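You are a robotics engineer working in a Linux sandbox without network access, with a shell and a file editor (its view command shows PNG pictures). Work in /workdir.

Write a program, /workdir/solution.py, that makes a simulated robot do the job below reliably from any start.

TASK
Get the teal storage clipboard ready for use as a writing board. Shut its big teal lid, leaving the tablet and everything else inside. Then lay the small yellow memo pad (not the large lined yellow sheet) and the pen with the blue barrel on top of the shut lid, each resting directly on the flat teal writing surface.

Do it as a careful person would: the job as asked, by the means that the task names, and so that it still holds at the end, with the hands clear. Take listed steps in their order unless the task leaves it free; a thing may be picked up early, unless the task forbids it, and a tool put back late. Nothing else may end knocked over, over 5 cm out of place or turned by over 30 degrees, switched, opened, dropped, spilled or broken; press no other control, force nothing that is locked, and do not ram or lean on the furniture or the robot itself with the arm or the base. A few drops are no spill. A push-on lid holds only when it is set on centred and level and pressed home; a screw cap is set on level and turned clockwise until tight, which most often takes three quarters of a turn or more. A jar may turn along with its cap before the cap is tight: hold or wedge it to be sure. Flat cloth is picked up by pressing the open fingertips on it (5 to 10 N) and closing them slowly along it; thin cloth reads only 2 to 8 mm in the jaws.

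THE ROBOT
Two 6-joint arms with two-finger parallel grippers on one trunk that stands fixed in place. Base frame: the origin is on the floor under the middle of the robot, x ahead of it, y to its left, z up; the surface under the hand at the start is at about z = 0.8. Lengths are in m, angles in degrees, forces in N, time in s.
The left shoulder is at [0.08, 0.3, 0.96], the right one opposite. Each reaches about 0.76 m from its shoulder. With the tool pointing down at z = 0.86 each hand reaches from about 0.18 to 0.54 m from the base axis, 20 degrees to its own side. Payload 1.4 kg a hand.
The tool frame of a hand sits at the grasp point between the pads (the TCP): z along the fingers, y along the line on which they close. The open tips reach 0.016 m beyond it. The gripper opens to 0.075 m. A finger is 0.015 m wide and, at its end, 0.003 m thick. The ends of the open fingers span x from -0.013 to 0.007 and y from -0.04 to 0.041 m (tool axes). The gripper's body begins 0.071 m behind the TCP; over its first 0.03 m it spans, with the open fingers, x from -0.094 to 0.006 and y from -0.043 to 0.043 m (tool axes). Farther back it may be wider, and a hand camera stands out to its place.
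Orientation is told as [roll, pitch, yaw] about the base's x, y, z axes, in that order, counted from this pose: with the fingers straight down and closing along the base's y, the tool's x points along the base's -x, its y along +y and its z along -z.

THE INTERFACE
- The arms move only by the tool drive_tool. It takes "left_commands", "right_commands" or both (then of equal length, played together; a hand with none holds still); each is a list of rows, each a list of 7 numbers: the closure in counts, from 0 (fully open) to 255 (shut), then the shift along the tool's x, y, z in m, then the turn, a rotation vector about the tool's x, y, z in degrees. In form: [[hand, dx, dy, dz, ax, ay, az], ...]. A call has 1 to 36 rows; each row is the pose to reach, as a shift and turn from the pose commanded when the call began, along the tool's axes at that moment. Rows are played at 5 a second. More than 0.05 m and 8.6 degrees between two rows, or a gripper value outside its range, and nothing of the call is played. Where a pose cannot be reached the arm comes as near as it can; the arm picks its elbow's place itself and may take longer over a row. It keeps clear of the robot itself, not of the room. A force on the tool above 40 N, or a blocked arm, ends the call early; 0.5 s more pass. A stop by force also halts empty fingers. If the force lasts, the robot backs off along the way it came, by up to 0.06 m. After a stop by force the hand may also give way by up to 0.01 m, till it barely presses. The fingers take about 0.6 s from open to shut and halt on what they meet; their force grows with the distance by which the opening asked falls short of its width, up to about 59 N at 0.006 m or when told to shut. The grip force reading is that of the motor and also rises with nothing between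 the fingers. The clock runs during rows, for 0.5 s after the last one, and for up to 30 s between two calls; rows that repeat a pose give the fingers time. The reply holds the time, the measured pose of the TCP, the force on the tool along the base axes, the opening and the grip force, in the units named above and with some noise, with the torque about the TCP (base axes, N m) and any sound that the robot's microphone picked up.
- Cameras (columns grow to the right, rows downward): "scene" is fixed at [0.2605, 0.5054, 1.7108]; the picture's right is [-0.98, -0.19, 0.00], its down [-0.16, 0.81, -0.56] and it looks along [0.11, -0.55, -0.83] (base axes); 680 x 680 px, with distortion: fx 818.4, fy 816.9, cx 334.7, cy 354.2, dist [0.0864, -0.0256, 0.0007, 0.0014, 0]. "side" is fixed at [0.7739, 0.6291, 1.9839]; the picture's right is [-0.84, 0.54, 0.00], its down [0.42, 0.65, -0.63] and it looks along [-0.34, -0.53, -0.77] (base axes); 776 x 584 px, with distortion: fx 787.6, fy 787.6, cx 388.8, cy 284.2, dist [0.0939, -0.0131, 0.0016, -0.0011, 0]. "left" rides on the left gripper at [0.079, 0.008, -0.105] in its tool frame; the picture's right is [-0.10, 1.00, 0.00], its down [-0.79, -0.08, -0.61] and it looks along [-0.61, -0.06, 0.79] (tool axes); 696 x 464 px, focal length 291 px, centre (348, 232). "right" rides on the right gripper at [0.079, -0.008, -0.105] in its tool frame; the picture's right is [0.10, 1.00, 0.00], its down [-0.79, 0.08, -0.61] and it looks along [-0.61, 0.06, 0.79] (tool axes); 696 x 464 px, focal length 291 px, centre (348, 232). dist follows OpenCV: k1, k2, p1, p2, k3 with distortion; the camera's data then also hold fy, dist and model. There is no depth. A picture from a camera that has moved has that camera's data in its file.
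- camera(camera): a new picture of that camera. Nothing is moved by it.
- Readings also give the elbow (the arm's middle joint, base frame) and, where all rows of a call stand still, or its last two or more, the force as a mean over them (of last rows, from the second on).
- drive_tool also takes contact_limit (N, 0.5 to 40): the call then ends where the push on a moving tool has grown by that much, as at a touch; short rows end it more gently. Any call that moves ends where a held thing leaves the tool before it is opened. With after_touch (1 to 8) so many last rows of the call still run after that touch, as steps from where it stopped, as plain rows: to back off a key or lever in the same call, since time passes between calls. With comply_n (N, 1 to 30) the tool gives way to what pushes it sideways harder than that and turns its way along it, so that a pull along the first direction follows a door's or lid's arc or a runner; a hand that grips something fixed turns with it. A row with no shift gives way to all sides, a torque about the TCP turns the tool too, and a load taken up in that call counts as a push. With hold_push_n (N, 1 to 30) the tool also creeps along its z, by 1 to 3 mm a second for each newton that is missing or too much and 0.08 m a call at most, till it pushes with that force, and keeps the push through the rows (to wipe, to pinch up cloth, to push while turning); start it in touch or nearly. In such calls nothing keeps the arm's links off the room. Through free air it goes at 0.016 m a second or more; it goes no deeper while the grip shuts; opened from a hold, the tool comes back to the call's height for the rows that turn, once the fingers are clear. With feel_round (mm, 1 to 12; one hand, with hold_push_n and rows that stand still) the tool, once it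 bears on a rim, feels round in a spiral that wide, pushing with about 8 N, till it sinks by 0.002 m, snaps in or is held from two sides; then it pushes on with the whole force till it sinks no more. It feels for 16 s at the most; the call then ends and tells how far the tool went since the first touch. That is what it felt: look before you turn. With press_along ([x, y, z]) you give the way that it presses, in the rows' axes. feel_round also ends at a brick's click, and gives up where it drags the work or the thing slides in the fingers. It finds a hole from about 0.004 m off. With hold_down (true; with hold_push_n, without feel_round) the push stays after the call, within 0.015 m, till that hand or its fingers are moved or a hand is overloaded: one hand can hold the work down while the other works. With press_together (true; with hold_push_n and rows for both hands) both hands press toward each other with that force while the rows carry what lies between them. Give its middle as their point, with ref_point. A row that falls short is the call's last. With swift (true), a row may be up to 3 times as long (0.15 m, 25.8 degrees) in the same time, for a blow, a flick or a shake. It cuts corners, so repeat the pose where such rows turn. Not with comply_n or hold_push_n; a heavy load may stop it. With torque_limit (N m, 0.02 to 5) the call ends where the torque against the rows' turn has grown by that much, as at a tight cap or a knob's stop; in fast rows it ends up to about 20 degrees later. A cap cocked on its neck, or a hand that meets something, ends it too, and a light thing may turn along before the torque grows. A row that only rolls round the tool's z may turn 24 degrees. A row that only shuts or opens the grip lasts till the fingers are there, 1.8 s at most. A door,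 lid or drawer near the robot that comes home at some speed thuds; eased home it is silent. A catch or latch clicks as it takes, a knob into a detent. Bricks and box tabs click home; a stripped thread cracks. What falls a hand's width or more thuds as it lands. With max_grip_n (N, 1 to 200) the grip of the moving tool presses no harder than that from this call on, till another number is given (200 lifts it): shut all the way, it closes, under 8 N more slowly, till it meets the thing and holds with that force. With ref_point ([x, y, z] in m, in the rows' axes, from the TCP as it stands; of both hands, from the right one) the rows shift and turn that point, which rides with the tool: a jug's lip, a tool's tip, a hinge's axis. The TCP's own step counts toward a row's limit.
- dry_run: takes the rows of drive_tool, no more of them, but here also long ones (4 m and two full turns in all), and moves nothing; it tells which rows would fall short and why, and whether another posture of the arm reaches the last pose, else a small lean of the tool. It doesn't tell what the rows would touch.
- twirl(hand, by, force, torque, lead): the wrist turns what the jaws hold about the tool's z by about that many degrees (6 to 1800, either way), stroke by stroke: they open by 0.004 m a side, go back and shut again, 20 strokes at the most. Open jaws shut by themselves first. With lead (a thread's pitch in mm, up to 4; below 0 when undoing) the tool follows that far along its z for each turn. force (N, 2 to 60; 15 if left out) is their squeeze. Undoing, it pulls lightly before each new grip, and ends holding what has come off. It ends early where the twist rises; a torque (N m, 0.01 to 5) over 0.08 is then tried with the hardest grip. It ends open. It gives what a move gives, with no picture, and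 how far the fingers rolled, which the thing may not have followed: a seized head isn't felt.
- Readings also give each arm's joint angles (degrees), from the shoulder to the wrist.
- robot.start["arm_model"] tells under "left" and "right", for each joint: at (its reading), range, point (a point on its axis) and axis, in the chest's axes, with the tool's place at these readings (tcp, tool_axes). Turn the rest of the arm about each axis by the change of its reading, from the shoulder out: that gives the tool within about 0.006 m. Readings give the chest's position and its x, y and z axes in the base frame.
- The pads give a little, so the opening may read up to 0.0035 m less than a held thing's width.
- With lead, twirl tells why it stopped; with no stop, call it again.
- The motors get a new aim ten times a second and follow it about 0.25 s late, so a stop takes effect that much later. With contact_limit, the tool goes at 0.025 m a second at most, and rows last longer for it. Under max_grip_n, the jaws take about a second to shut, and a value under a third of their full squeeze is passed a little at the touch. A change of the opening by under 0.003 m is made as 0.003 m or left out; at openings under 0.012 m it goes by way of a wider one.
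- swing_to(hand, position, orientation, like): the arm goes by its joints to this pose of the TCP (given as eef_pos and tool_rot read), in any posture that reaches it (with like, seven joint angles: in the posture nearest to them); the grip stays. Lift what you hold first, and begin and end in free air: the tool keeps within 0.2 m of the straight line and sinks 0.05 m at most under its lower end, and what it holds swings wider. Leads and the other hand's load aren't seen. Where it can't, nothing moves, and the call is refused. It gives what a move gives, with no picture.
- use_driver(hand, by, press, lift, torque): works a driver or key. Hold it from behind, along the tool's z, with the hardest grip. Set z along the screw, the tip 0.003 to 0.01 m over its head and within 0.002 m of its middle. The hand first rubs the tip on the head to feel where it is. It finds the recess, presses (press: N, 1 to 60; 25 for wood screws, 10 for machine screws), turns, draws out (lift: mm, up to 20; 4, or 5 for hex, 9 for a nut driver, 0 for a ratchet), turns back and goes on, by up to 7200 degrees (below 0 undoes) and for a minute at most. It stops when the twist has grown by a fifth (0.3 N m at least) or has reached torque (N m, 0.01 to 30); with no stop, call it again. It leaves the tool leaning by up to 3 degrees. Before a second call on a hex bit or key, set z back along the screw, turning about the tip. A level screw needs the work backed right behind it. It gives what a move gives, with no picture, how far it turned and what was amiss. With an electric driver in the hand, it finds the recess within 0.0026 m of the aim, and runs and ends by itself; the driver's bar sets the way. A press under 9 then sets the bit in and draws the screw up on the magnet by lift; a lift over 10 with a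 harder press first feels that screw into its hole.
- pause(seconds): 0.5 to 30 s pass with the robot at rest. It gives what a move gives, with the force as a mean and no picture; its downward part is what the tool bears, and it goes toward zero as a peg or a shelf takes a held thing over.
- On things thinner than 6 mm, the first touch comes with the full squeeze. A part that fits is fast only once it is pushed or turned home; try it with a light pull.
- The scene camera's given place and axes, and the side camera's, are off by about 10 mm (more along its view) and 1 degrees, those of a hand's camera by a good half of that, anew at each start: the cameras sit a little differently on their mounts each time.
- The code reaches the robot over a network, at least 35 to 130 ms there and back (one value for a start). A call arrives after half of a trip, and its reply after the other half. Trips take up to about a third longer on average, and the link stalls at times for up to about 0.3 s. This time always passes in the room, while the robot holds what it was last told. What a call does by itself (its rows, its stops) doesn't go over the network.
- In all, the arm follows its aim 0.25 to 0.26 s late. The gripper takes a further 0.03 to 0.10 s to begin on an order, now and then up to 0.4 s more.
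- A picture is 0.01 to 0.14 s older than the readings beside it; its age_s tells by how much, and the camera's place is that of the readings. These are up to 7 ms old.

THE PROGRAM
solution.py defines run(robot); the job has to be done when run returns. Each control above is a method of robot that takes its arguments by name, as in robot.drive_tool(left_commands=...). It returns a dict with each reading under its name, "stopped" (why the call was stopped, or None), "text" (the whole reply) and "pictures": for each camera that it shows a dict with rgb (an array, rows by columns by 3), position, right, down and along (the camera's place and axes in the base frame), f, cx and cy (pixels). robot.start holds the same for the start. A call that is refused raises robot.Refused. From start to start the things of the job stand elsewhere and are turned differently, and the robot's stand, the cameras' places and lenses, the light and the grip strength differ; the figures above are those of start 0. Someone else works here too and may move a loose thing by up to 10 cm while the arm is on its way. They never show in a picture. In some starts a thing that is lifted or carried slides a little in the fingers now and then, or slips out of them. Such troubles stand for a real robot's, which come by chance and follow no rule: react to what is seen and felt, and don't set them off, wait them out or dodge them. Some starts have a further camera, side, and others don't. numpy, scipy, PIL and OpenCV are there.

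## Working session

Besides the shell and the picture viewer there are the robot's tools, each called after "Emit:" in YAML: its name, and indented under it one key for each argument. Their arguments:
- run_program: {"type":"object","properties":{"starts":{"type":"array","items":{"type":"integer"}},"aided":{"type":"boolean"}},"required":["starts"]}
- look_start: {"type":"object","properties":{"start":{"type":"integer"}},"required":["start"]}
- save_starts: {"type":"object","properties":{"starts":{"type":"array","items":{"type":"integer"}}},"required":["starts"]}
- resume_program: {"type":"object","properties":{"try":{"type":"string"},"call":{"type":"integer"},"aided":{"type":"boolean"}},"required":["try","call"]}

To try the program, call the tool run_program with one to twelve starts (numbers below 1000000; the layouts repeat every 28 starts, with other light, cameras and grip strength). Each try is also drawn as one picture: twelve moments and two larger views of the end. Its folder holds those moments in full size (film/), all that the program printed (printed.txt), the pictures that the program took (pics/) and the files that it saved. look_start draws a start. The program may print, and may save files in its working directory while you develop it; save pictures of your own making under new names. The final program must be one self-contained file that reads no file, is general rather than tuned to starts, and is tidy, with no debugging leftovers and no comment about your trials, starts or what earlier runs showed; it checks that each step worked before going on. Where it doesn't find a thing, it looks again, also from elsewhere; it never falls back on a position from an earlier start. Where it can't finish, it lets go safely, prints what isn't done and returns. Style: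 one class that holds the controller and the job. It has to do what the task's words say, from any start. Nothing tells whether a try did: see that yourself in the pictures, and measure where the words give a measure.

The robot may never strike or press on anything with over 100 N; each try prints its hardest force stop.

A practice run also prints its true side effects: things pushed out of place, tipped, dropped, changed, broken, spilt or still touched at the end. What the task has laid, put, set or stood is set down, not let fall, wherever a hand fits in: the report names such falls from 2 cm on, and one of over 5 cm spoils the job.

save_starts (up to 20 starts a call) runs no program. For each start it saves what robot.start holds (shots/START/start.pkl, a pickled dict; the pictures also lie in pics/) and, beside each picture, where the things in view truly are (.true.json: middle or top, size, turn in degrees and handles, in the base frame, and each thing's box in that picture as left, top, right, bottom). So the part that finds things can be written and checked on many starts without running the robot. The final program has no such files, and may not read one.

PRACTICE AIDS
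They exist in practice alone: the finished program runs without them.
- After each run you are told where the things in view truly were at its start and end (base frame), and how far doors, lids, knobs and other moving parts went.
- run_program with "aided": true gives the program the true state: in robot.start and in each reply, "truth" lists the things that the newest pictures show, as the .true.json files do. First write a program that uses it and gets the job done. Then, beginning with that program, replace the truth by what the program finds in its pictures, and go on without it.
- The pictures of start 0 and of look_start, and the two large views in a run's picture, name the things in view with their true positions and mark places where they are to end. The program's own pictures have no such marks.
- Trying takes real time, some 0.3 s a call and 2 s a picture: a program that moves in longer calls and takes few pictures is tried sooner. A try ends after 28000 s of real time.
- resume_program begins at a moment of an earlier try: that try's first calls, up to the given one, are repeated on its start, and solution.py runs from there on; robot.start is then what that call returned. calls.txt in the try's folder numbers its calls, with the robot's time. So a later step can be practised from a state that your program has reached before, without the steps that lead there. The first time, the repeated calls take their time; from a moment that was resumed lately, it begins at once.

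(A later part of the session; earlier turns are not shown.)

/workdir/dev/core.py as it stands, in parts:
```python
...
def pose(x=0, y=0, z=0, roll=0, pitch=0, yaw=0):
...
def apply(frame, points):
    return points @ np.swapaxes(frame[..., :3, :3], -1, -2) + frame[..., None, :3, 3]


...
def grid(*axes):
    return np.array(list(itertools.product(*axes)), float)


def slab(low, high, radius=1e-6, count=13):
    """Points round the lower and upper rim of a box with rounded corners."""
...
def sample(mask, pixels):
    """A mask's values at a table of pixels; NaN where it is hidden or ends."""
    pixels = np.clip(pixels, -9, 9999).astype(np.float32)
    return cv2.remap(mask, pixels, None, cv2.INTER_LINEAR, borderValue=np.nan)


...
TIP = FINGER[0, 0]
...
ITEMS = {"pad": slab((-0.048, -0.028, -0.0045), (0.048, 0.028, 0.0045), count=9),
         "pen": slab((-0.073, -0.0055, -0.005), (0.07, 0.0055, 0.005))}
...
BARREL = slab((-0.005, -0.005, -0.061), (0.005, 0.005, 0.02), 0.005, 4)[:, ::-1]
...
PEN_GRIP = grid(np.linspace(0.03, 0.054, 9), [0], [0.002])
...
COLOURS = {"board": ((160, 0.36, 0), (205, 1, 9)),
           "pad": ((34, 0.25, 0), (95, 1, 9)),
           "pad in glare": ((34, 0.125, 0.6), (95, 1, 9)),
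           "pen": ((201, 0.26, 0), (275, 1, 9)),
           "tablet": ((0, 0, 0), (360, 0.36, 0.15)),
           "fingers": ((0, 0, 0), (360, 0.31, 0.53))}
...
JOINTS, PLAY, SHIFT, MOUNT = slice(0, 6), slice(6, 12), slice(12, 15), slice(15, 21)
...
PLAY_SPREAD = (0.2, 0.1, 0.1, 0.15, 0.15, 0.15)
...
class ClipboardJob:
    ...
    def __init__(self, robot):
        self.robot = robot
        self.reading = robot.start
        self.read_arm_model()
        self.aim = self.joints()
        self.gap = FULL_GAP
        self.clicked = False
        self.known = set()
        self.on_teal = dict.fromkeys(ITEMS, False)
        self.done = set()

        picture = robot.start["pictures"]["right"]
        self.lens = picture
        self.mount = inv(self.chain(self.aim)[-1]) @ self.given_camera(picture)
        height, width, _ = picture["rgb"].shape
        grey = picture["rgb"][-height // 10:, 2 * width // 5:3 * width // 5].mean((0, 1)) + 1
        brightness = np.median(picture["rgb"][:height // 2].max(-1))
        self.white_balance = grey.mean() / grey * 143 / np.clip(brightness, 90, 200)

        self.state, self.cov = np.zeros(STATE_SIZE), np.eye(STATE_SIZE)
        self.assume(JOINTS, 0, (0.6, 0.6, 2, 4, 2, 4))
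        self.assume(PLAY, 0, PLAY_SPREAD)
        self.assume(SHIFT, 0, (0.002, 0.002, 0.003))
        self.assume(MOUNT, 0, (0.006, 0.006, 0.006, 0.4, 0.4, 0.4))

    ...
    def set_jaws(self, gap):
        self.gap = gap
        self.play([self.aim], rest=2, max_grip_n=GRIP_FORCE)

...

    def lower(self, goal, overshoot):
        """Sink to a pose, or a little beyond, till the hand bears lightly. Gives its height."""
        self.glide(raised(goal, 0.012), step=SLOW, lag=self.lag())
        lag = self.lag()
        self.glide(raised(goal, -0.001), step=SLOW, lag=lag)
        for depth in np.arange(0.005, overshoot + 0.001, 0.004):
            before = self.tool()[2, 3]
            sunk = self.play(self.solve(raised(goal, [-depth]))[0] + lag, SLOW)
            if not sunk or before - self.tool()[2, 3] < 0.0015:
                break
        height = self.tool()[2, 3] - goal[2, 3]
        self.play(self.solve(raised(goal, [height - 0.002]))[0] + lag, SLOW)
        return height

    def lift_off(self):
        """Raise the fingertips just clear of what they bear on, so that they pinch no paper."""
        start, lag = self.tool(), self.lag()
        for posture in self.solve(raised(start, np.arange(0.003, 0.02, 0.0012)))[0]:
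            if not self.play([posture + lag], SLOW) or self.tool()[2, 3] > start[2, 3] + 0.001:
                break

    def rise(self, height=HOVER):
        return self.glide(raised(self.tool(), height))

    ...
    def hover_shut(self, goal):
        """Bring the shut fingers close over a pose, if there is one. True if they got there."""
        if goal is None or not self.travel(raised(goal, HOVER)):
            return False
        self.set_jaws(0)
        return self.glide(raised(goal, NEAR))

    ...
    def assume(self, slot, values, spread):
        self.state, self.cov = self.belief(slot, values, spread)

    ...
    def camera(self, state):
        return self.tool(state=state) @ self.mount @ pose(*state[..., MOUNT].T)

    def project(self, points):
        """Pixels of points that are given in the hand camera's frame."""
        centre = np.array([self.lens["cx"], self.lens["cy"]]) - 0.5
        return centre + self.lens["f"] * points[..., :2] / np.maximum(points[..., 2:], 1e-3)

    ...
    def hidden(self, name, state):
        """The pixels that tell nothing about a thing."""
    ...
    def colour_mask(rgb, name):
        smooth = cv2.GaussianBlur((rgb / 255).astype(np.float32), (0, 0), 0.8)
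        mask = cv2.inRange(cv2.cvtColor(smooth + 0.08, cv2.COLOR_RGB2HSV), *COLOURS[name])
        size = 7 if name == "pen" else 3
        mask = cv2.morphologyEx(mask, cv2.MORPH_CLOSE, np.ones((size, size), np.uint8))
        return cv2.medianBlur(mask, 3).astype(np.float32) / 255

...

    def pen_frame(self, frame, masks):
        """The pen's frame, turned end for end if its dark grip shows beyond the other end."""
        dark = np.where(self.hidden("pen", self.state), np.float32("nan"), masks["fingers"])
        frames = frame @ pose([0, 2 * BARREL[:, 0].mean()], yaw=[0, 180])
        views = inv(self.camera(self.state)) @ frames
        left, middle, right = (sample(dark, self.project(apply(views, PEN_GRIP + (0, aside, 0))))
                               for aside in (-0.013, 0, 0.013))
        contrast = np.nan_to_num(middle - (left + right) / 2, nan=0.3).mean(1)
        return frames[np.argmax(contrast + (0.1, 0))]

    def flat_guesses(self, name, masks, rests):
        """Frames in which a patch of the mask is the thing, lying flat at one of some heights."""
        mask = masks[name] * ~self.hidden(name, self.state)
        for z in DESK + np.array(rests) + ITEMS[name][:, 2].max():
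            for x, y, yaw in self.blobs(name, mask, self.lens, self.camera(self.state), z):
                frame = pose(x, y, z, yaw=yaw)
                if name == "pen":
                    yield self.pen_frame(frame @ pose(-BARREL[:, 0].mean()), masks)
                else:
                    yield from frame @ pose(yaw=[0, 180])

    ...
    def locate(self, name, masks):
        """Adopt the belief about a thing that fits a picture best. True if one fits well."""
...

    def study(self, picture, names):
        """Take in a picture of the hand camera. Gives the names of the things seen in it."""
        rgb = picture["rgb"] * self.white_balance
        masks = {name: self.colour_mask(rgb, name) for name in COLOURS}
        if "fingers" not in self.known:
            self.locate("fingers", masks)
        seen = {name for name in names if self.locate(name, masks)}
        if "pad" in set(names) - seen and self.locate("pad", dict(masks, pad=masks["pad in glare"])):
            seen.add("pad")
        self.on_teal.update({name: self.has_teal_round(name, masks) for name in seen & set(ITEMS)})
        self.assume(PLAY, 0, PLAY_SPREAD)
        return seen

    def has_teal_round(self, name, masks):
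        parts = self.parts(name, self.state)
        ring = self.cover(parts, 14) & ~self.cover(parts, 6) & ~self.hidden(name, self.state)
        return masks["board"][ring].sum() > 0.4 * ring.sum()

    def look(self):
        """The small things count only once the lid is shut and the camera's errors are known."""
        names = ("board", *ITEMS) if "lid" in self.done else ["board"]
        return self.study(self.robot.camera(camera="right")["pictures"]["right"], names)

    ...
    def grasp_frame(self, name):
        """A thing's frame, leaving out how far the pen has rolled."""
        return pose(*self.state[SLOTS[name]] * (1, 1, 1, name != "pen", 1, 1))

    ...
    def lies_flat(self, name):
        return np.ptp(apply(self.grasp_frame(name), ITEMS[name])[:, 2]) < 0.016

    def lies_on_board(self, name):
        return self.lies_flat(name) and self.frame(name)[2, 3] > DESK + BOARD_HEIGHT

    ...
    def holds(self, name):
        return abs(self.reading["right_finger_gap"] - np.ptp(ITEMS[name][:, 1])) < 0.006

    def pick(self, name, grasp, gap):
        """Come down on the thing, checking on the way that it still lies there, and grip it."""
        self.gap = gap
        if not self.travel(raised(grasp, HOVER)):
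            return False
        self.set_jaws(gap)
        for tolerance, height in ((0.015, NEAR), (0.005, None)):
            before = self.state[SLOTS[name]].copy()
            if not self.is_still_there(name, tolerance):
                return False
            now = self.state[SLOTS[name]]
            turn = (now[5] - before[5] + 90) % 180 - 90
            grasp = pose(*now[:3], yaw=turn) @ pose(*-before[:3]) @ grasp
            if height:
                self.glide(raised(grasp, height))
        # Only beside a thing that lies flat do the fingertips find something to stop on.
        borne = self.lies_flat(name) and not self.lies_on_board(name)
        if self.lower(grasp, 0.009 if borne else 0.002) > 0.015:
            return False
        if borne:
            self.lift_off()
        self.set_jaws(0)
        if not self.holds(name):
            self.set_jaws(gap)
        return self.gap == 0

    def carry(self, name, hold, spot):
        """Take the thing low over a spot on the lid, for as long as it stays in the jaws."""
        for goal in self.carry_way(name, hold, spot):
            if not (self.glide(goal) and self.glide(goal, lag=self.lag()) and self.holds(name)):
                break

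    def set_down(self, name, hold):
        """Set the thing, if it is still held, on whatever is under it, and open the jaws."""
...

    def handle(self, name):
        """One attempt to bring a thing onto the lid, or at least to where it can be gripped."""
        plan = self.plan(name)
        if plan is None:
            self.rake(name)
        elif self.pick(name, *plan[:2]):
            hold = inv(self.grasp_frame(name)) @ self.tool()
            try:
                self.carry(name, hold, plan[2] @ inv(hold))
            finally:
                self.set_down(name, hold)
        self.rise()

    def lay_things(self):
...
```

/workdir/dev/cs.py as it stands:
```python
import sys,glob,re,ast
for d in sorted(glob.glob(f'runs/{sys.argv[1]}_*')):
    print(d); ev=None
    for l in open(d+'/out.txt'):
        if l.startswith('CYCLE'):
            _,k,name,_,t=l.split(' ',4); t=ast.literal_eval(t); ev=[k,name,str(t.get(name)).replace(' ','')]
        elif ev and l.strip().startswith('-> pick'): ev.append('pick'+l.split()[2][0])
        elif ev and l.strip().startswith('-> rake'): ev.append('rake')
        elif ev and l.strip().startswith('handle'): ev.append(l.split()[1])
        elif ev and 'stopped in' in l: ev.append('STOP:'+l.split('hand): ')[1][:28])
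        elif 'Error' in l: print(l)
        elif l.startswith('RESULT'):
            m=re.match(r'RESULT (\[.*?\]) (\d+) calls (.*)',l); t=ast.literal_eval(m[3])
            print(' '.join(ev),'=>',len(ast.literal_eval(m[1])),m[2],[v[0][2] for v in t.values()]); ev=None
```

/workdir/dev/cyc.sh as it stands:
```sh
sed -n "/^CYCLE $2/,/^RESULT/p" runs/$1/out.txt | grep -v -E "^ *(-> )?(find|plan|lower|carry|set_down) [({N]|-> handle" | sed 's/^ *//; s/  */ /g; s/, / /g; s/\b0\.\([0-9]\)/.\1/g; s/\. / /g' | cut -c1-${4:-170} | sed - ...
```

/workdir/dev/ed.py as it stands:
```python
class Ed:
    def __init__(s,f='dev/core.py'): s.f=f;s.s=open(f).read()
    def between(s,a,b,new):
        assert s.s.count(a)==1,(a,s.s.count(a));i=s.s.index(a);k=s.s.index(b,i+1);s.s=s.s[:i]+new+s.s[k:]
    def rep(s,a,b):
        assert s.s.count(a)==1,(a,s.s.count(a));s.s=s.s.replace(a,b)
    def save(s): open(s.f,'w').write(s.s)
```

Emit:
run_program:
  starts: [94,63]
  aided: true

```text
start 94: the program ran to its end; ended at 1417 s after 833 calls; force stops 0; side effects: none; picture: runs/015_start94/film.png
truly, at the start (base frame, m): teal clipboard lid middle [0.449, 0.132, 0.941], turned to 91.0 degrees (shut 0.0, open 110.0); memo pad middle [0.35, -0.227, 0.804], turned -165.0 degrees; teal clipboard writing board top [0.435, 0.134, 0.941], turned 89.0 degrees; blue ballpoint pen middle [0.447, -0.219, 0.805], turned 92.0 degrees; blue pen button middle [0.451, -0.289, 0.805], slid to -0.0 (shut 0.0, open 0.005); visit form middle [0.445, -0.492, 0.8], its own corners [[0.309, -0.379, 0.8], [0.302, -0.595, 0.801], [0.581, -0.605, 0.8], [0.588, -0.389, 0.8]], 100% lying open; teal clipboard clip middle [0.571, 0.135, 0.941], turned to -0.0 degrees (shut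 0.0, open 50.0); tablet volume-down key middle [0.507, -0.094, 0.812], slid to -0.0 (shut 0.0, open 0.001); teal clipboard latch middle [0.425, 0.121, 1.063], turned to -0.0 degrees (shut 0.0, open 30.0); tablet volume-up key middle [0.529, -0.094, 0.812], slid to -0.0 (shut 0.0, open 0.001); memo pad middle [0.313, -0.059, 0.807], turned -91.0 degrees; tablet power key middle [0.567, -0.094, 0.812], slid to -0.0 (shut 0.0, open 0.001); lab request pad middle [0.425, 0.565, 0.805], turned -84.0 degrees; black pen button middle [0.269, 0.059, 0.808], slid to -0.0 (shut 0.0, open 0.005); teal storage clipboard middle [0.421, -0.002, 0.814], turned -91.0 degrees; tablet middle [0.47, -0.002, 0.81], turned -90.0 degrees
truly, at the end (base frame, m): teal clipboard lid middle [0.446, -0.003, 0.826], turned to -0.0 degrees (shut 0.0, open 110.0); memo pad middle [0.351, -0.021, 0.832], turned 83.0 degrees; teal clipboard writing board top [0.433, -0.003, 0.828], turned -91.0 degrees; blue ballpoint pen middle [0.449, -0.004, 0.833], turned 108.0 degrees; lab request pad middle [0.425, 0.565, 0.805], turned -84.0 degrees; teal clipboard latch middle [0.421, -0.125, 0.812], turned to -0.0 degrees (shut 0.0, open 30.0); visit form middle [0.437, -0.508, 0.8], its own corners [[0.305, -0.392, 0.8], [0.29, -0.607, 0.801], [0.569, -0.625, 0.8], [0.583, -0.41, 0.8]], 100% lying open; blue pen button middle [0.471, -0.07, 0.833], slid to -0.0 (shut 0.0, open 0.005); memo pad middle [0.313, -0.059, 0.807], turned -91.0 degrees; teal storage clipboard middle [0.421, -0.002, 0.814], turned -91.0 degrees; tablet middle [0.47, -0.002, 0.81], turned -90.0 degrees; touch stylus middle [0.251, -0.021, 0.807], turned 88.0 degrees; black ballpoint pen middle [0.27, -0.011, 0.808], turned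 -90.0 degrees; teal clipboard pen flap middle [0.258, 0.001, 0.825], turned to -0.0 degrees (shut 0.0, open 91.0); black pen button middle [0.269, 0.059, 0.808], slid to -0.0 (shut 0.0, open 0.005); rubber stamp middle [0.63, 0.635, 0.839], turned -82.0 degrees
truly, parts that move: teal clipboard lid turns from 0 (shut) to 110 (open) degrees: 91 at the start, -0 to 91 on the way, -0 at the end; blue pen button slides from 0 (shut) to 5 (open) mm: -0 at the start, -0 to -0 on the way, -0 at the end; teal clipboard clip turns from 0 (shut) to 50 (open) degrees: -0 at the start, -0 to -0 on the way, -0 at the end; tablet volume-down key slides from 0 (shut) to 1 (open) mm: -0 at the start, -0 to -0 on the way, -0 at the end; teal clipboard latch turns from 0 (shut) to 30 (open) degrees: -0 at the start, -0 to 6.4 on the way, -0 at the end; tablet volume-up key slides from 0 (shut) to 1 (open) mm: -0 at the start, -0 to -0 on the way, -0 at the end; tablet power key slides from 0 (shut) to 1 (open) mm: -0 at the start, -0 to -0 on the way, -0 at the end; black pen button slides from 0 (shut) to 5 (open) mm: -0 at the start, -0 to -0 on the way, -0 at the end
The clipboard is ready.

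start 63: the program ran to its end; ended at 1667 s after 1018 calls; force stops 0; side effects: none; picture: runs/015_start63/film.png
truly, at the start (base frame, m): teal clipboard lid middle [0.449, 0.132, 0.941], turned to 91.0 degrees (shut 0.0, open 110.0); memo pad middle [0.325, -0.25, 0.804], turned 114.0 degrees; teal clipboard writing board top [0.435, 0.134, 0.941], turned 89.0 degrees; blue ballpoint pen middle [0.615, -0.344, 0.805], turned 72.0 degrees; visit form middle [0.445, -0.492, 0.8], its own corners [[0.309, -0.379, 0.8], [0.302, -0.595, 0.801], [0.581, -0.605, 0.8], [0.588, -0.389, 0.8]], 100% lying open; blue pen button middle [0.594, -0.41, 0.805], slid to -0.0 (shut 0.0, open 0.005); tablet volume-down key middle [0.507, -0.094, 0.812], slid to -0.0 (shut 0.0, open 0.001); teal clipboard clip middle [0.571, 0.135, 0.941], turned to -0.0 degrees (shut 0.0, open 50.0); teal clipboard latch middle [0.425, 0.121, 1.063], turned to -0.0 degrees (shut 0.0, open 30.0); tablet volume-up key middle [0.529, -0.094, 0.812], slid to -0.0 (shut 0.0, open 0.001); memo pad middle [0.313, -0.059, 0.807], turned -91.0 degrees; lab request pad middle [0.425, 0.565, 0.805], turned -84.0 degrees; teal storage clipboard middle [0.421, -0.002, 0.814], turned -91.0 degrees; tablet middle [0.47, -0.002, 0.81], turned -90.0 degrees; touch stylus middle [0.251, -0.021, 0.807], turned 88.0 degrees; black ballpoint pen middle [0.27, -0.011, 0.808], turned -90.0 degrees
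truly, at the end (base frame, m): teal clipboard lid middle [0.446, -0.003, 0.826], turned to -0.0 degrees (shut 0.0, open 110.0); memo pad middle [0.364, -0.058, 0.832], turned -79.0 degrees; teal clipboard writing board top [0.433, -0.003, 0.828], turned -91.0 degrees; blue ballpoint pen middle [0.453, -0.011, 0.833], turned -73.0 degrees; lab request pad middle [0.425, 0.565, 0.805], turned -84.0 degrees; teal clipboard latch middle [0.421, -0.125, 0.812], turned to -0.0 degrees (shut 0.0, open 30.0); visit form middle [0.416, -0.499, 0.8], its own corners [[0.279, -0.388, 0.8], [0.274, -0.604, 0.801], [0.553, -0.61, 0.8], [0.558, -0.394, 0.8]], 100% lying open; memo pad middle [0.313, -0.059, 0.807], turned -91.0 degrees; teal storage clipboard middle [0.421, -0.003, 0.814], turned -91.0 degrees; touch stylus middle [0.251, -0.021, 0.807], turned 88.0 degrees; blue pen button middle [0.434, 0.056, 0.833], slid to -0.0 (shut 0.0, open 0.005); screen cloth middle [0.392, 0.74, 0.801], its own corners [[0.312, 0.815, 0.801], [0.319, 0.67, 0.801], [0.464, 0.67, 0.801], [0.457, 0.814, 0.801]], 100% lying open; black ballpoint pen middle [0.27, -0.011, 0.808], turned -90.0 degrees; teal clipboard pen flap middle [0.258, 0.0, 0.825], turned to -0.0 degrees (shut 0.0, open 91.0); left top drawer middle [0.494, 0.602, 0.653], slid to 0.0 (shut 0.0, open 0.42); teal clipboard clip middle [0.568, -0.005, 0.831], turned to -0.0 degrees (shut 0.0, open 50.0)
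truly, parts that move: teal clipboard lid turns from 0 (shut) to 110 (open) degrees: 91 at the start, -0 to 91 on the way, -0 at the end; blue pen button slides from 0 (shut) to 5 (open) mm: -0 at the start, -0 to -0 on the way, -0 at the end; tablet volume-down key slides from 0 (shut) to 1 (open) mm: -0 at the start, -0 to -0 on the way, -0 at the end; teal clipboard clip turns from 0 (shut) to 50 (open) degrees: -0 at the start, -0 to -0 on the way, -0 at the end; teal clipboard latch turns from 0 (shut) to 30 (open) degrees: -0 at the start, -0 to 9.6 on the way, -0 at the end; tablet volume-up key slides from 0 (shut) to 1 (open) mm: -0 at the start, -0 to -0 on the way, -0 at the end; teal clipboard pen flap turns from 0 (shut) to 91 (open) degrees: -0 at the start, -0 to -0 on the way, -0 at the end; left top drawer slides from 0 (shut) to 420 (open) mm: 0 at the start, 0 to 0 on the way, 0 at the end
The clipboard is ready.
```

```bash
cd /workdir; python3 dev/cs.py 015; cat > dev/lo.py <<'E'
import sys,glob,re
for d in sorted(glob.glob(f'runs/{sys.argv[1]}_*')):
    L=open(d+'/out.txt').read().split('\n'); o=[]
    for i,l in enumerate(L):
        if l.strip().startswith('lift_off'):
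            k=next(k for k in range(i,len(L)) if '-> lift_off' in L[k])
            g=lambda s:float(re.search(r'low (\S+)',s)[1])
            a=g(L[i-2]); o.append('%d:%.1f/%.1f,%s'%(k-i-1,(g(L[k-1])-a)*1e3,(g(L[k+1])-a)*1e3,re.search(r'gap 0.0(\S*)',L[k+1])[1]))
    print(d,' '.join(o))
E
python3 dev/lo.py 015
```

```text
runs/015_start63
0 pad ([0.534,-0.277,0.804],110.0,0) (pad) pickT (pen) pickF (pen) pickF (pen) pickF (pen) pickT => 3 125 [0.832, 0.834]
1 pen ([0.713,-0.271,0.805],117.0,149) (pen) pickF (pen) pickF (pen) pickF (pen) pickF (pen) pickF (pen) pickF (pen) pickF (pen) pickF (pen) pickF (pen) pickF (pen) pickF (pen) pickF => 2 293 [0.832, 0.806]
2 pad ([0.369,-0.428,0.805],-8.0,0) (pad) pickT (pen) pickF (pen) pickF (pen) pickF (pen) pickF (pen) rake (pen) pickF (pen) pickF (pen) pickT => 3 207 [0.832, 0.833]
3 pen ([0.355,-0.371,0.805],20.0,180) (pen) pickT => 3 32 [0.832, 0.833]
4 pad ([0.471,-0.398,0.805],-51.0,0) (pad) pickT => 3 33 [0.832, 0.833]
5 pen ([0.381,-0.424,0.805],74.0,180) (pen) pickT => 3 35 [0.832, 0.833]
6 pad ([0.364,-0.058,0.832],-79.0,0) => 3 2 [0.832, 0.833]
7 pen ([0.46,-0.433,0.805],-31.0,180) (pen) pickT => 3 33 [0.832, 0.833]
runs/015_start94
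0 pad ([0.557,-0.289,0.804],84.0,0) (pad) pickT STOP:the held thing left the tool (pad) pickT (pen) pickT => 3 78 [0.832, 0.833]
1 pen ([0.709,-0.22,0.805],-53.0,31) (pen) pickF (pen) pickF (pen) pickF (pen) pickF (pen) pickF (pen) pickF (pen) pickF (pen) pickF (pen) pickF (pen) pickF (pen) rake (pen) pickF => 2 245 [0.832, 0.805]
2 pad ([0.473,-0.448,0.805],7.0,0) (pad) pickT (pen) pickT => 3 61 [0.832, 0.833]
3 pen ([0.4,-0.429,0.805],160.0,31) (pen) pickT => 3 33 [0.832, 0.833]
4 pad ([0.374,-0.404,0.805],13.0,0) (pad) pickT => 3 34 [0.832, 0.833]
5 pen ([0.426,-0.443,0.805],-51.0,31) (pen) pickT => 3 34 [0.832, 0.833]
6 pad ([0.357,-0.375,0.805],-52.0,0) (pad) pickT STOP:the held thing left the tool (pad) pickT => 3 58 [0.832, 0.833]
7 pen ([0.423,-0.397,0.805],-162.0,31) (pen) pickT => 3 32 [0.832, 0.833]
runs/015_start63 7:0.5/2.2,549 7:0.7/0.4,55 5:2.0/9.6, 4:3.4/10.1, 4:1.1/9.3,001 5:2.2/3.2,087 3:1.1/8.3, 12:3.5/8.2,008 8:2.1/5.8, 11:3.0/5.6,003 14:2.7/0.6,006 9:2.2/2.7, 3:1.9/4.6,006 8:1.9/3.4, 3:1.2/0.4, 4:1.3/0.8, 12:2.5/2.6, 1:1.6/2.1, 8:1.5/1.6,549 5:3.4/17.8, 1:2.7/10.1,006 4:2.6/16.1, 7:1.1/7.5, 1:4.1/8.4, 9:1.9/9.5, 9:1.2/2.4,091 6:1.2/2.3,091 7:1.9/2.7,549 8:1.2/2.2,091 7:1.1/3.0,091
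runs/015_start94 5:1.1/1.8,547 1:1.4/-0.1,547 6:1.7/3.1,547 2:1.1/0.5,092 8:2.2/9.5, 10:1.6/8.4, 4:1.3/9.7,007 2:3.3/11.8, 3:1.3/13.8, 2:4.0/11.4, 4:1.4/9.5,003 5:6.2/13.1, 1:2.9/8.7,003 5:2.7/8.8, 5:1.5/10.2,003 6:2.2/2.3,547 1:2.8/1.2,092 6:1.1/1.6,092 8:1.9/1.3,547 6:2.1/3.2,092 8:0.8/1.6,547 6:0.7/1.8,547 6:1.1/1.7,092
```

```bash
cd /workdir && grep -B5 -A1 "held thing left" runs/015_start94/out.txt | sed 's/^ *//' | cut -c1-150; sh dev/cyc.sh 015_start63 0 1,300 220 | grep -E "^pick|-> lower|-> pick" | cut -c1-100;  sh dev/cyc.sh 015_start94 1 1,32 220 | cut -c1-130
```

```text
#84 d 2 <[ 0.557 -0.291  0.819] [ -0. -10.  84.]> low 0.8029 F [-4.5, -1.1, -0.8] gap 0.0748  
-> lift_off None 0.0s
#85 d 3 <[ 0.557 -0.291  0.818] [ -0. -10.  84.]> low 0.8014 F [0.9, 0.2, -0.2] gap 0.0547  
-> pick True 0.7s
carry (pad, <[-0.001 -0.001  0.013] [ -0. -10.   0.]>, <[ 0.346 -0.004  0.832] [180.  -0. -96.]>)
#86 d 5 <[ 0.556 -0.291  0.857] [  0. -10.  84.]> low 0.8409 F [-4.3, -0.6, -1.1] gap 0.0282 stopped in row 5 (right hand): the held thing left the to
stay ()
--
#737 d 2 <[ 0.353 -0.373  0.817] [ -0.   1. -52.]> low 0.8008 F [0.4, 0.1, -1.9] gap 0.0748  
-> lift_off None 0.1s
#738 d 3 <[ 0.353 -0.374  0.818] [ -0.   1. -52.]> low 0.8016 F [1.0, 1.4, -0.1] gap 0.0547  
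-> pick True 0.6s
carry (pad, <[0.004 0.002 0.013] [ -1.   1. 180.]>, <[ 0.348 -0.018  0.83 ] [-179.   -1.   83.]>)
#739 d 5 <[ 0.351 -0.374  0.857] [ -1.   2. -52.]> low 0.8408 F [-0.8, 0.8, 0.2] gap 0.0286 stopped in row 5 (right hand): the held thing left the too
stay ()
pick (pad <[ .535 -.277 .816] [ -0 -0 111.]> .0750)
-> lower .0008 .1s
-> pick True .7s
-> lower .0005 .1s
pick (pen <[ .611 -.349 .817] [-18 -0 74.]> .0340)
-> lower .0052 .1s
-> pick False .6s
pick (pen <[ .613 -.348 .816] [-18 0 73.]> .0340)
-> lower .0059 .1s
-> pick False .5s
pick (pen <[ .614 -.348 .816] [-18 0 73.]> .0340)
-> lower .0065 .1s
-> pick False .5s
pick (pen <[ .625 -.355 .818] [-18 -10 77.]> .0340)
-> lower .0063 .1s
-> pick True .9s
-> lower -.0008 .1s
CYCLE 1 pen dropped {'pad': ([.347 -.006 .832] 82.0 0) 'pen': ([.709 -.22 .805] -53.0 31)}
#184 d 2 <[ .35 -.286 1.116] [-24 -40 75.]> low 1.0890 F [3.0 .3 2.4] gap .0745 
#185 look board [.419 -.004 .8 .2 .3 -.9 -.1] pad [.347 -.004 .832 .1 -.3 -97.8] | bo .55/.95 pa 1.00/.95 pe .56/.94
#186 d 9 <[ .495 -.193 .997] [-34 9 76.]> low .9621 F [-4.9 -2.2 -1.6] gap .0745 
#187 look board [.419 -.004 .8 .2 .3 -.9 -.1] pad [.347 -.004 .832 -.1 .3 82.2] pen [.705 -.216 .805 -.0 .0 -50.8] | bo .21/.95 pa
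handle (pen)
pick (pen <[ .7 -.215 .817] [-25 18 121.]> .0340)
#188 d 9 <[ .698 -.214 .88 ] [-25 18 121.]> low .8575 F [-8.1 -3.0 -.4] gap .0367 
#189 d 3 <[ .698 -.214 .88 ] [-25 18 121.]> low .8578 F [-4.8 -1.6 -.3] gap .0354 
#190 look pen [.704 -.216 .805 -.0 .0 -50.1] | pe .56/.84
#191 d 4 <[ .697 -.214 .848] [-25 18 121.]> low .8262 F [-9.6 -.5 -.2] gap .0354 
#192 look pen [.704 -.216 .805 -.0 .0 -50.5] | pe .97/.84
#193 d 5 <[ .7 -.217 .838] [-26 18 121.]> low .8166 F [-1.7 1.2 2.0] gap .0354 
#194 d 6 <[ .702 -.215 .825] [-26 18 121.]> low .8032 F [-11.1 -1.7 4.0] gap .0354 
#195 d 2 <[ .702 -.216 .825] [-26 19 121.]> low .8027 F [.3 .5 5.6] gap .0354 
#196 d 4 <[ .702 -.216 .825] [-27 19 120.]> low .8033 F [-2.5 -.2 1.9] gap .0354 
-> lower .0079 .1s
lift_off ()
#197 d 2 <[ .702 -.216 .825] [-26 19 121.]> low .8031 F [-2.9 -.4 1.3] gap .0354 
#198 d 2 <[ .702 -.216 .825] [-26 19 121.]> low .8031 F [-1.5 .4 2.1] gap .0354 
#199 d 2 <[ .701 -.216 .825] [-26 19 121.]> low .8033 F [-5.7 -1.5 .5] gap .0354 
#200 d 2 <[ .701 -.216 .825] [-26 19 121.]> low .8036 F [-2.7 -.4 .3] gap .0354 
#201 d 2 <[ .7 -.216 .825] [-26 19 121.]> low .8029 F [-2.7 -.1 .2] gap .0354 
#202 d 2 <[ .699 -.216 .826] [-26 18 121.]> low .8038 F [-7.2 -1.9 .0] gap .0354 
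#203 d 2 <[ .699 -.216 .826] [-26 18 121.]> low .8038 F [-3.9 -.7 -.2] gap .0354 
#204 d 2 <[ .699 -.217 .827] [-25 18 121.]> low .8055 F [3.1 .4 -1.5] gap .0354 
-> lift_off None .1s
#205 d 3 <[ .699 -.217 .827] [-25 18 121.]> low .8128 F [-2.8 -.3 1.1] gap .0 
#206 d 3 <[ .698 -.216 .828] [-25 18 121.]> low .8067 F [-1.4 .7 .6] gap .034 
-> pick False .5s
#207 d 7 <[ .696 -.216 .874] [-24 18 122.]> low .8532 F [7.2 2.2 -2.4] gap .034 
#208 d 17 <[ .351 -.286 1.114] [-24 -39 75.]> low 1.0875 F [1.8 .0 3.2] gap .0751 
```

```bash
cd /workdir && cat > dev/e1.py <<'E'
from ed import Ed
e=Ed()
e.rep('''           "tablet": (''','''           "paper": ((0, 0, 0.4), (360, 0.2, 9)),
           "tablet": (''')
e.rep('''    def lower(self, goal, overshoot):''','''    def lower(self, goal, overshoot, preload=0.002):''')
e.rep('''[height - 0.002]''','''[height - preload]''')
e.between('''        # Only beside a thing that lies flat''','''        self.set_jaws(0)
        if not self.holds''','''        landing = apply(grasp, grid((-0.004, 0.004), (-gap / 2, gap / 2), [TIP]))
        on_paper = np.nanmax(np.r_[0, self.colour_at("paper", landing)]) > 0.5
        # Only beside a thing that lies flat do the fingertips find something to stop on.
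        borne = self.lies_flat(name) and not self.lies_on_board(name)
        # A slanting hand has to sink on while its lower finger closes in.
        preload = 0.002 + 0.7 * gap * abs(grasp[2, 1]) * borne
        if self.lower(grasp, 0.009 if borne else 0.002, preload) > 0.015:
            return False
        if on_paper:
            self.lift_off()
''')
e.between('''    def study(self, picture, names):''','''    def look(self):''','''    def study(self, picture, names):
        """Take in a picture of the hand camera. Gives the names of the things seen in it."""
        rgb = picture["rgb"] * self.white_balance
        self.masks = {colour: self.colour_mask(rgb, colour) for colour in COLOURS}
        if "fingers" not in self.known:
            self.locate("fingers")
        seen = {name for name in names if self.locate(name)}
        if "pad" in names and "pad" not in seen:
            self.masks["pad"] = self.masks["pad in glare"]
            if self.locate("pad"):
                seen.add("pad")
        for name in seen & set(ITEMS):
            rim = apply(self.grasp_frame(name), ITEMS[name] * (1, 1, 0) + MARGIN * np.sign(ITEMS[name]))
            self.on_teal[name] = np.nansum(self.colour_at("board", rim) - 0.4) > 0
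        self.assume(PLAY, 0, PLAY_SPREAD)
        return seen

'''.replace('''            rim = apply(self.grasp_frame(name), ITEMS[name] * (1, 1, 0) + MARGIN * np.sign(ITEMS[name]))
''','''            corner = (ITEMS[name].max(0) + 0.01) * (1, 1, 0)
            rim = apply(self.grasp_frame(name), slab(-corner, corner))
'''))
e.between('''    def pen_frame(self, frame, masks):''','''    def flat_guesses''','''    def colour_at(self, colour, points):
        """A colour's mask in the newest picture at some points; NaN where the hand hides them."""
        mask = np.where(self.hidden("desk", self.state), np.float32("nan"), self.masks[colour])
        pixels = self.project(apply(inv(self.camera(self.state)), points))
        return sample(mask, pixels.reshape(1, -1, 2)).reshape(points.shape[:-1])

    def pen_frame(self, frame):
        """The pen's frame, turned end for end if its dark grip shows beyond the other end."""
        frames = frame @ pose([0, 2 * BARREL[:, 0].mean()], yaw=[0, 180])
        left, middle, right = (self.colour_at("fingers", apply(frames, PEN_GRIP + (0, aside, 0)))
                               for aside in (-0.013, 0, 0.013))
        contrast = np.nan_to_num(middle - (left + right) / 2, nan=0.3).mean(1)
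        return frames[np.argmax(contrast + (0.1, 0))]

''')
import re
e.s=e.s.replace(', masks)',')').replace(', masks, ',', ').replace('(masks)','()')
e.s=re.sub(r'(?<![.\w])masks\[','self.masks[',e.s)
e.rep('''        self.known = set()
''','''        self.masks = {}
        self.known = set()
''')
e.between('''    def handle(self, name):''','''        if plan is None''','''    def handle(self, name, by_dragging):
        """One attempt to bring a thing onto the lid, or at least to where it can be gripped."""
        plan = None if by_dragging else self.plan(name)
''')
e.rep('''            finally:
                self.set_down(name, hold)
        self.rise()
''','''            finally:
                self.set_down(name, hold)
        self.rise()
''')
e.save()
E
python3 dev/e1.py; grep -n "masks" dev/core.py; grep -n "def handle" -A42 dev/core.py
```

```text
5:the filter by matching the things' silhouettes to the edges of colour masks.
178:        self.masks = {}
578:        mask = np.where(self.hidden("desk", self.state), np.float32("nan"), self.masks[colour])
592:        mask = self.masks[name] * ~self.hidden(name, self.state)
619:        blobs = self.blobs("board", self.masks["board"], self.lens, camera, DESK + 0.1)
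629:        gain = 2 * self.masks["board"] + 1.5 * self.masks["tablet"] - 1
677:                belief, share, match = self.fit(name, self.masks[name], *guess)
691:        self.masks = {colour: self.colour_mask(rgb, colour) for colour in COLOURS}
696:            self.masks["pad"] = self.masks["pad in glare"]
1010:    def handle(self, name, by_dragging):
1011-        """One attempt to bring a thing onto the lid, or at least to where it can be gripped."""
1012-        plan = None if by_dragging else self.plan(name)
1013-        if plan is None:
1014-            self.rake(name)
1015-        elif self.pick(name, *plan[:2]):
1016-            hold = inv(self.grasp_frame(name)) @ self.tool()
1017-            try:
1018-                self.carry(name, hold, plan[2] @ inv(hold))
1019-            finally:
1020-                self.set_down(name, hold)
1021-        self.rise()
1022-
1023-    def lay_things(self):
1024-        """Work till the lid, and both things on it, have been seen since the last touch."""
1025-        attempts = dict.fromkeys(ITEMS, 0)
1026-        while True:
1027-            seen = self.find("board")
1028-            if not seen:
1029-                raise RuntimeError("the clipboard was lost from sight")
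1030-            # A thing that keeps failing lets the other go first.
1031-            for name in sorted(ITEMS, key=lambda name: attempts[name] // 4):
1032-                if not (name in seen and self.is_laid(name) or self.find(name)):
1033-                    continue
1034-                if not self.is_laid(name):
1035-                    if attempts[name] < 12:
1036-                        break
1037-                elif self.on_teal[name]:
1038-                    self.done.add(name)
1039-            else:
1040-                return
1041-            attempts[name] += 1
1042-            self.done -= set(ITEMS)
1043-            self.handle(name)
1044-
1045-    # The job
1046-
1047-    def move_left_hand_aside(self):
1048-        rows = [[0, 0.01 * k, 0.025 * k, -0.012 * k, 0, 0, -4 * k] for k in range(1, 5)]
1049-        self.note(self.robot.drive_tool(left_commands=rows))
1050-
1051-    def work(self):
1052-        self.study(self.robot.start["pictures"]["right"], [])
```

```bash
cd /workdir && cat > dev/e1.py <<'E'
from ed import Ed
e=Ed()
e.between('''        if self.lower(grasp, 0.009 if borne''','''    def carry(''','''        if self.lower(grasp, 0.009 if borne else 0.002, preload) < 0.015:
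            if on_paper:
                self.lift_off()
            self.set_jaws(0)
            if self.holds(name):
                return True
            self.set_jaws(gap)
        self.misses[name] += 1
        return False

''')
e.rep('def handle(self, name, by_dragging):','def handle(self, name):')
e.rep('''        plan = None if by_dragging else self.plan(name)
        if plan is None:
''','''        plan = self.plan(name) if self.misses[name] < 2 else None
        if plan is None:
            self.misses[name] = 0
''')
e.rep('''        self.done = set()
''','''        self.misses = dict.fromkeys(ITEMS, 0)
        self.done = set()
''')
e.save()
E
python3 dev/e1.py; grep -B26 "^CYCLE 0" runs/015_start94/out.txt | sed 's/^ *//; s/  */ /g; s/, / /g' | cut -c1-150; grep -A14 "^ *rake (pad" runs/014_start94/out.txt runs/014_start29/out.txt -h | grep -E "#" | sed 's/^ *//; s/  */ /g; s/, / /g' | cut -c1-110 | head -12; grep -h -B3 -A18 "^ *rake (pad" runs/014_start94/out.txt runs/014_start29/out.txt runs/013_start33/out.txt | grep -o "pad \[[^]]*\]\|rake (pad"
```

```text
#51 d 4 <[ 0.557 -0.285 0.819] [ 1. 1. -96.]> low 0.8023 F [1.6 0.1 2.4] gap 0.0547 
#52 d 2 <[ 0.557 -0.285 0.819] [ 1. 1. -96.]> low 0.8023 F [4.1 0.2 3.4] gap 0.0547 
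#53 d 3 <[ 0.556 -0.285 0.819] [ 1. 0. -96.]> low 0.8024 F [-0.1 1.6 1.9] gap 0.0547 
-> lower 0.0022 0.1s
#54 d 3 <[ 0.56 -0.285 0.819] [ 2. 1. -96.]> low 0.8017 F [3.5 -0.4 2.6] gap 0.0748 
-> set_down None 0.1s
#55 d 7 <[ 0.558 -0.285 0.871] [ 1. 0. -96.]> low 0.8543 F [-1.0 0.3 -2.1] gap 0.0748 
find (pad)
#56 d 6 <[ 0.566 -0.348 0.99 ] [ 27. 22. -88.]> low 0.9601 F [11.6 -4.3 3.2] gap 0.0748 
#57 look pad [0.556 -0.29 0.805 -0.0 -0.0 83.7] pen [0.447 -0.223 0.804 0.0 -0.0 93.3] | pa 1.00/0.94 pe 0.85/0.91
-> find {'pen' 'pad'} 0.7s
#58 d 16 <[ 0.545 -0.291 0.877] [ 1. -44. 1.]> low 0.8611 F [3.8 -0.2 -0.6] gap 0.0748 
#59 d 3 <[ 0.545 -0.291 0.876] [ 0. -44. 1.]> low 0.8611 F [0.9 0.4 -0.9] gap 0.0 
#60 d 4 <[ 0.546 -0.29 0.856] [ 1. -45. 1.]> low 0.8403 F [0.8 -0.1 1.9] gap 0.0 
lower (<[ 0.545 -0.29 0.821] [ 0. -45. 1.]> 0.0130)
#61 d 6 <[ 0.545 -0.291 0.834] [ -0. -45. 1.]> low 0.8188 F [0.1 -1.1 1.7] gap 0.0 
#62 d 4 <[ 0.547 -0.29 0.824] [ -0. -46. 1.]> low 0.8078 F [2.0 0.0 1.9] gap 0.0 
#63 d 2 <[ 0.55 -0.29 0.823] [ -0. -46. 1.]> low 0.8051 F [-0.8 -1.3 3.5] gap 0.0 
#64 d 2 <[ 0.55 -0.29 0.823] [ -0. -46. 1.]> low 0.8051 F [0.6 -0.8 1.2] gap 0.0 
-> lower 0.0017 0.1s
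#65 d 35 <[ 0.709 -0.289 0.817] [ -0. -45. 1.]> low 0.8014 F [-17.4 0.2 0.7] gap 0.0 
#66 d 7 <[ 0.708 -0.289 0.866] [ 0. -45. 1.]> low 0.8503 F [-0.2 -0.9 -2.2] gap 0.0 
find (board)
#67 d 17 <[ 0.348 -0.286 1.116] [-23. -40. 75.]> low 1.0896 F [2.1 1.2 0.6] gap 0.0748 
#68 look board [0.418 -0.005 0.8 -0.0 0.2 -0.4 -0.1] | bo 0.55/0.96
-> find {'board'} 0.9s
CYCLE 0 pad dropped {'pad': ([0.557 -0.289 0.804] 84.0 0) 'pen': ([0.447 -0.219 0.805] 92.0 0)}
#57 d 12 <[ 0.504 -0.236 0.887] [ -0. -15. 9.]> low 0.8708 F [-2.0 0.3 1.1] gap 0.0751 
#58 d 3 <[ 0.505 -0.236 0.886] [ -0. -15. 8.]> low 0.8696 F [-4.8 -0.2 -1.2] gap 0.0 
#59 d 4 <[ 0.506 -0.235 0.861] [ -0. -16. 8.]> low 0.8446 F [1.3 1.0 2.2] gap 0.0 
#60 d 6 <[ 0.505 -0.236 0.837] [ -0. -15. 8.]> low 0.8204 F [-1.2 1.3 1.1] gap 0.0 
#61 d 4 <[ 0.505 -0.237 0.825] [ -0. -15. 8.]> low 0.8090 F [1.4 1.0 2.5] gap 0.0 
#62 d 2 <[ 0.504 -0.237 0.825] [ -0. -15. 8.]> low 0.8086 F [3.1 1.2 4.1] gap 0.0 
#63 d 2 <[ 0.505 -0.237 0.825] [ -0. -15. 8.]> low 0.8091 F [0.4 0.6 5.0] gap 0.0 
#64 d 12 <[ 0.547 -0.258 0.826] [ 0. -15. 8.]> low 0.8094 F [-6.9 -0.2 3.2] gap 0.0 
#65 d 8 <[ 0.545 -0.257 0.876] [ 1. -14. 8.]> low 0.8598 F [-0.7 0.4 -1.8] gap 0.0 
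#58 d 16 <[ 0.552 -0.189 0.889] [ -0. -16. 13.]> low 0.8730 F [-2.5 -0.6 -0.3] gap 0.0746 
#59 d 3 <[ 0.552 -0.188 0.889] [ -0. -16. 13.]> low 0.8731 F [0.6 2.1 0.4] gap 0.0 
#60 d 4 <[ 0.552 -0.188 0.862] [ -0. -16. 13.]> low 0.8455 F [1.2 1.0 1.3] gap 0.0 
rake (pad
rake (pad
rake (pad
pad [0.476, -0.054, 0.832, -0.0, -0.0, -71.6]
rake (pad
```

```bash
cd /workdir && cat > dev/rk.py <<'E'
import sys,glob,re
for d in sorted(sum([glob.glob(f'runs/{r}_*') for r in sys.argv[1:]],[])):
    L=open(d+'/out.txt').read().split('\n')
    for i,l in enumerate(L):
        m=re.match(r' *rake \((\w+)',l)
        if m:
            f=lambda s:re.search(m[1]+r' (\[.*?\])',s) if ' look' in s else None
            a=next(f(s)[1] for s in L[i::-1] if f(s)); b=next((f(s)[1] for s in L[i:] if f(s)),None)
            k=next(k for k in range(i,len(L)) if '-> rake' in L[k])
            print(d[5:],m[1],a.replace(' ',''),b and b.replace(' ',''),re.sub(' +',' ',L[k-1])[:80])
E
python3 dev/rk.py 012 013 014 015
```

```text
012_start58 pen [0.553,-0.273,0.804,0.0,0.1,33.5] [0.52,-0.282,0.805,-0.0,-0.0,33.6]  #136 d 12 <[ 0.521 -0.283 0.825] [ 0. -19. 3.]> low 0.8091 F [5.7, 1.1, 3.5] ga
012_start65 pad [0.53,-0.149,0.823,8.7,-21.7,102.0] [0.526,-0.168,0.817,9.5,-17.7,98.3]  #421 d 12 <[ 0.515 -0.196 0.839] [ 0. -10. 18.]> low 0.8226 F [6.6, 2.4, 0.8] g
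013_start33 pad [0.372,-0.111,0.805,0.0,-0.0,-9.1] [0.389,-0.145,0.805,0.0,-0.0,-8.8]  #62 d 11 <[ 0.392 -0.145 0.823] [ 1. -0. 32.]> low 0.8074 F [-1.5, 1.2, 1.1] ga
013_start68 pen [0.459,-0.111,0.805,0.0,-0.0,4.2] [0.463,-0.151,0.805,-0.0,0.0,-0.6]  #419 d 12 <[ 0.459 -0.157 0.832] [ 1. 1. 25.]> low 0.8164 F [0.6, 0.3, 1.4] gap
014_start29 pad [0.553,-0.19,0.805,-0.0,0.0,-174.5] [0.528,-0.209,0.805,0.0,-0.0,5.9]  #65 d 11 <[ 0.525 -0.209 0.825] [ 1. -18. 13.]> low 0.8089 F [4.3, 2.8, 3.5] ga
014_start29 pen [0.547,-0.086,0.832,180.0,0.0,83.0] [0.561,-0.065,0.833,0.0,0.0,85.7]  #152 d 12 <[ 0.544 -0.047 0.847] [ -1. -25. 24.]> low 0.8305 F [-6.4, -5.1, -0.
014_start29 pad [0.503,-0.074,0.832,-0.0,-0.1,-71.7] [0.476,-0.054,0.832,-0.0,-0.0,-71.6]  #215 d 12 <[ 0.475 -0.055 0.856] [ -1. -18. 27.]> low 0.8392 F [5.3, 1.2, 3.9] 
014_start29 pen [0.669,-0.302,0.805,180.0,-0.0,24.3] [0.668,-0.302,0.805,180.0,-0.0,24.5]  #254 d 12 <[ 0.623 -0.301 0.818] [ 0. -37. -0.]> low 0.8019 F [7.4, 0.9, -0.2] 
014_start94 pad [0.511,-0.237,0.805,0.0,0.0,-137.9] [0.554,-0.256,0.805,0.0,0.1,-136.7]  #64 d 12 <[ 0.547 -0.258 0.826] [ 0. -15. 8.]> low 0.8094 F [-6.9, -0.2, 3.2] g
014_start94 pen [0.525,-0.056,0.833,0.0,0.0,91.5] [0.525,-0.056,0.833,0.0,0.1,91.5]  #191 d 11 <[ 0.498 -0.02 0.851] [ 0. -21. 27.]> low 0.8345 F [-0.6, -0.5, 1.4] 
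015_start63 pen [0.721,-0.276,0.805,0.0,-0.0,118.8] [0.668,-0.279,0.805,0.0,-0.0,122.3]  #679 d 12 <[ 0.673 -0.276 0.82 ] [ 0. -53. 2.]> low 0.7863 F [7.0, 0.6, 0.6] ga
015_start94 pen [0.726,-0.204,0.805,-0.0,-0.0,-53.1] [0.681,-0.22,0.805,-0.0,-0.0,-49.3]  #402 d 12 <[ 0.681 -0.213 0.817] [ 0. -53. 8.]> low 0.7826 F [6.9, 1.1, 0.1] ga
```

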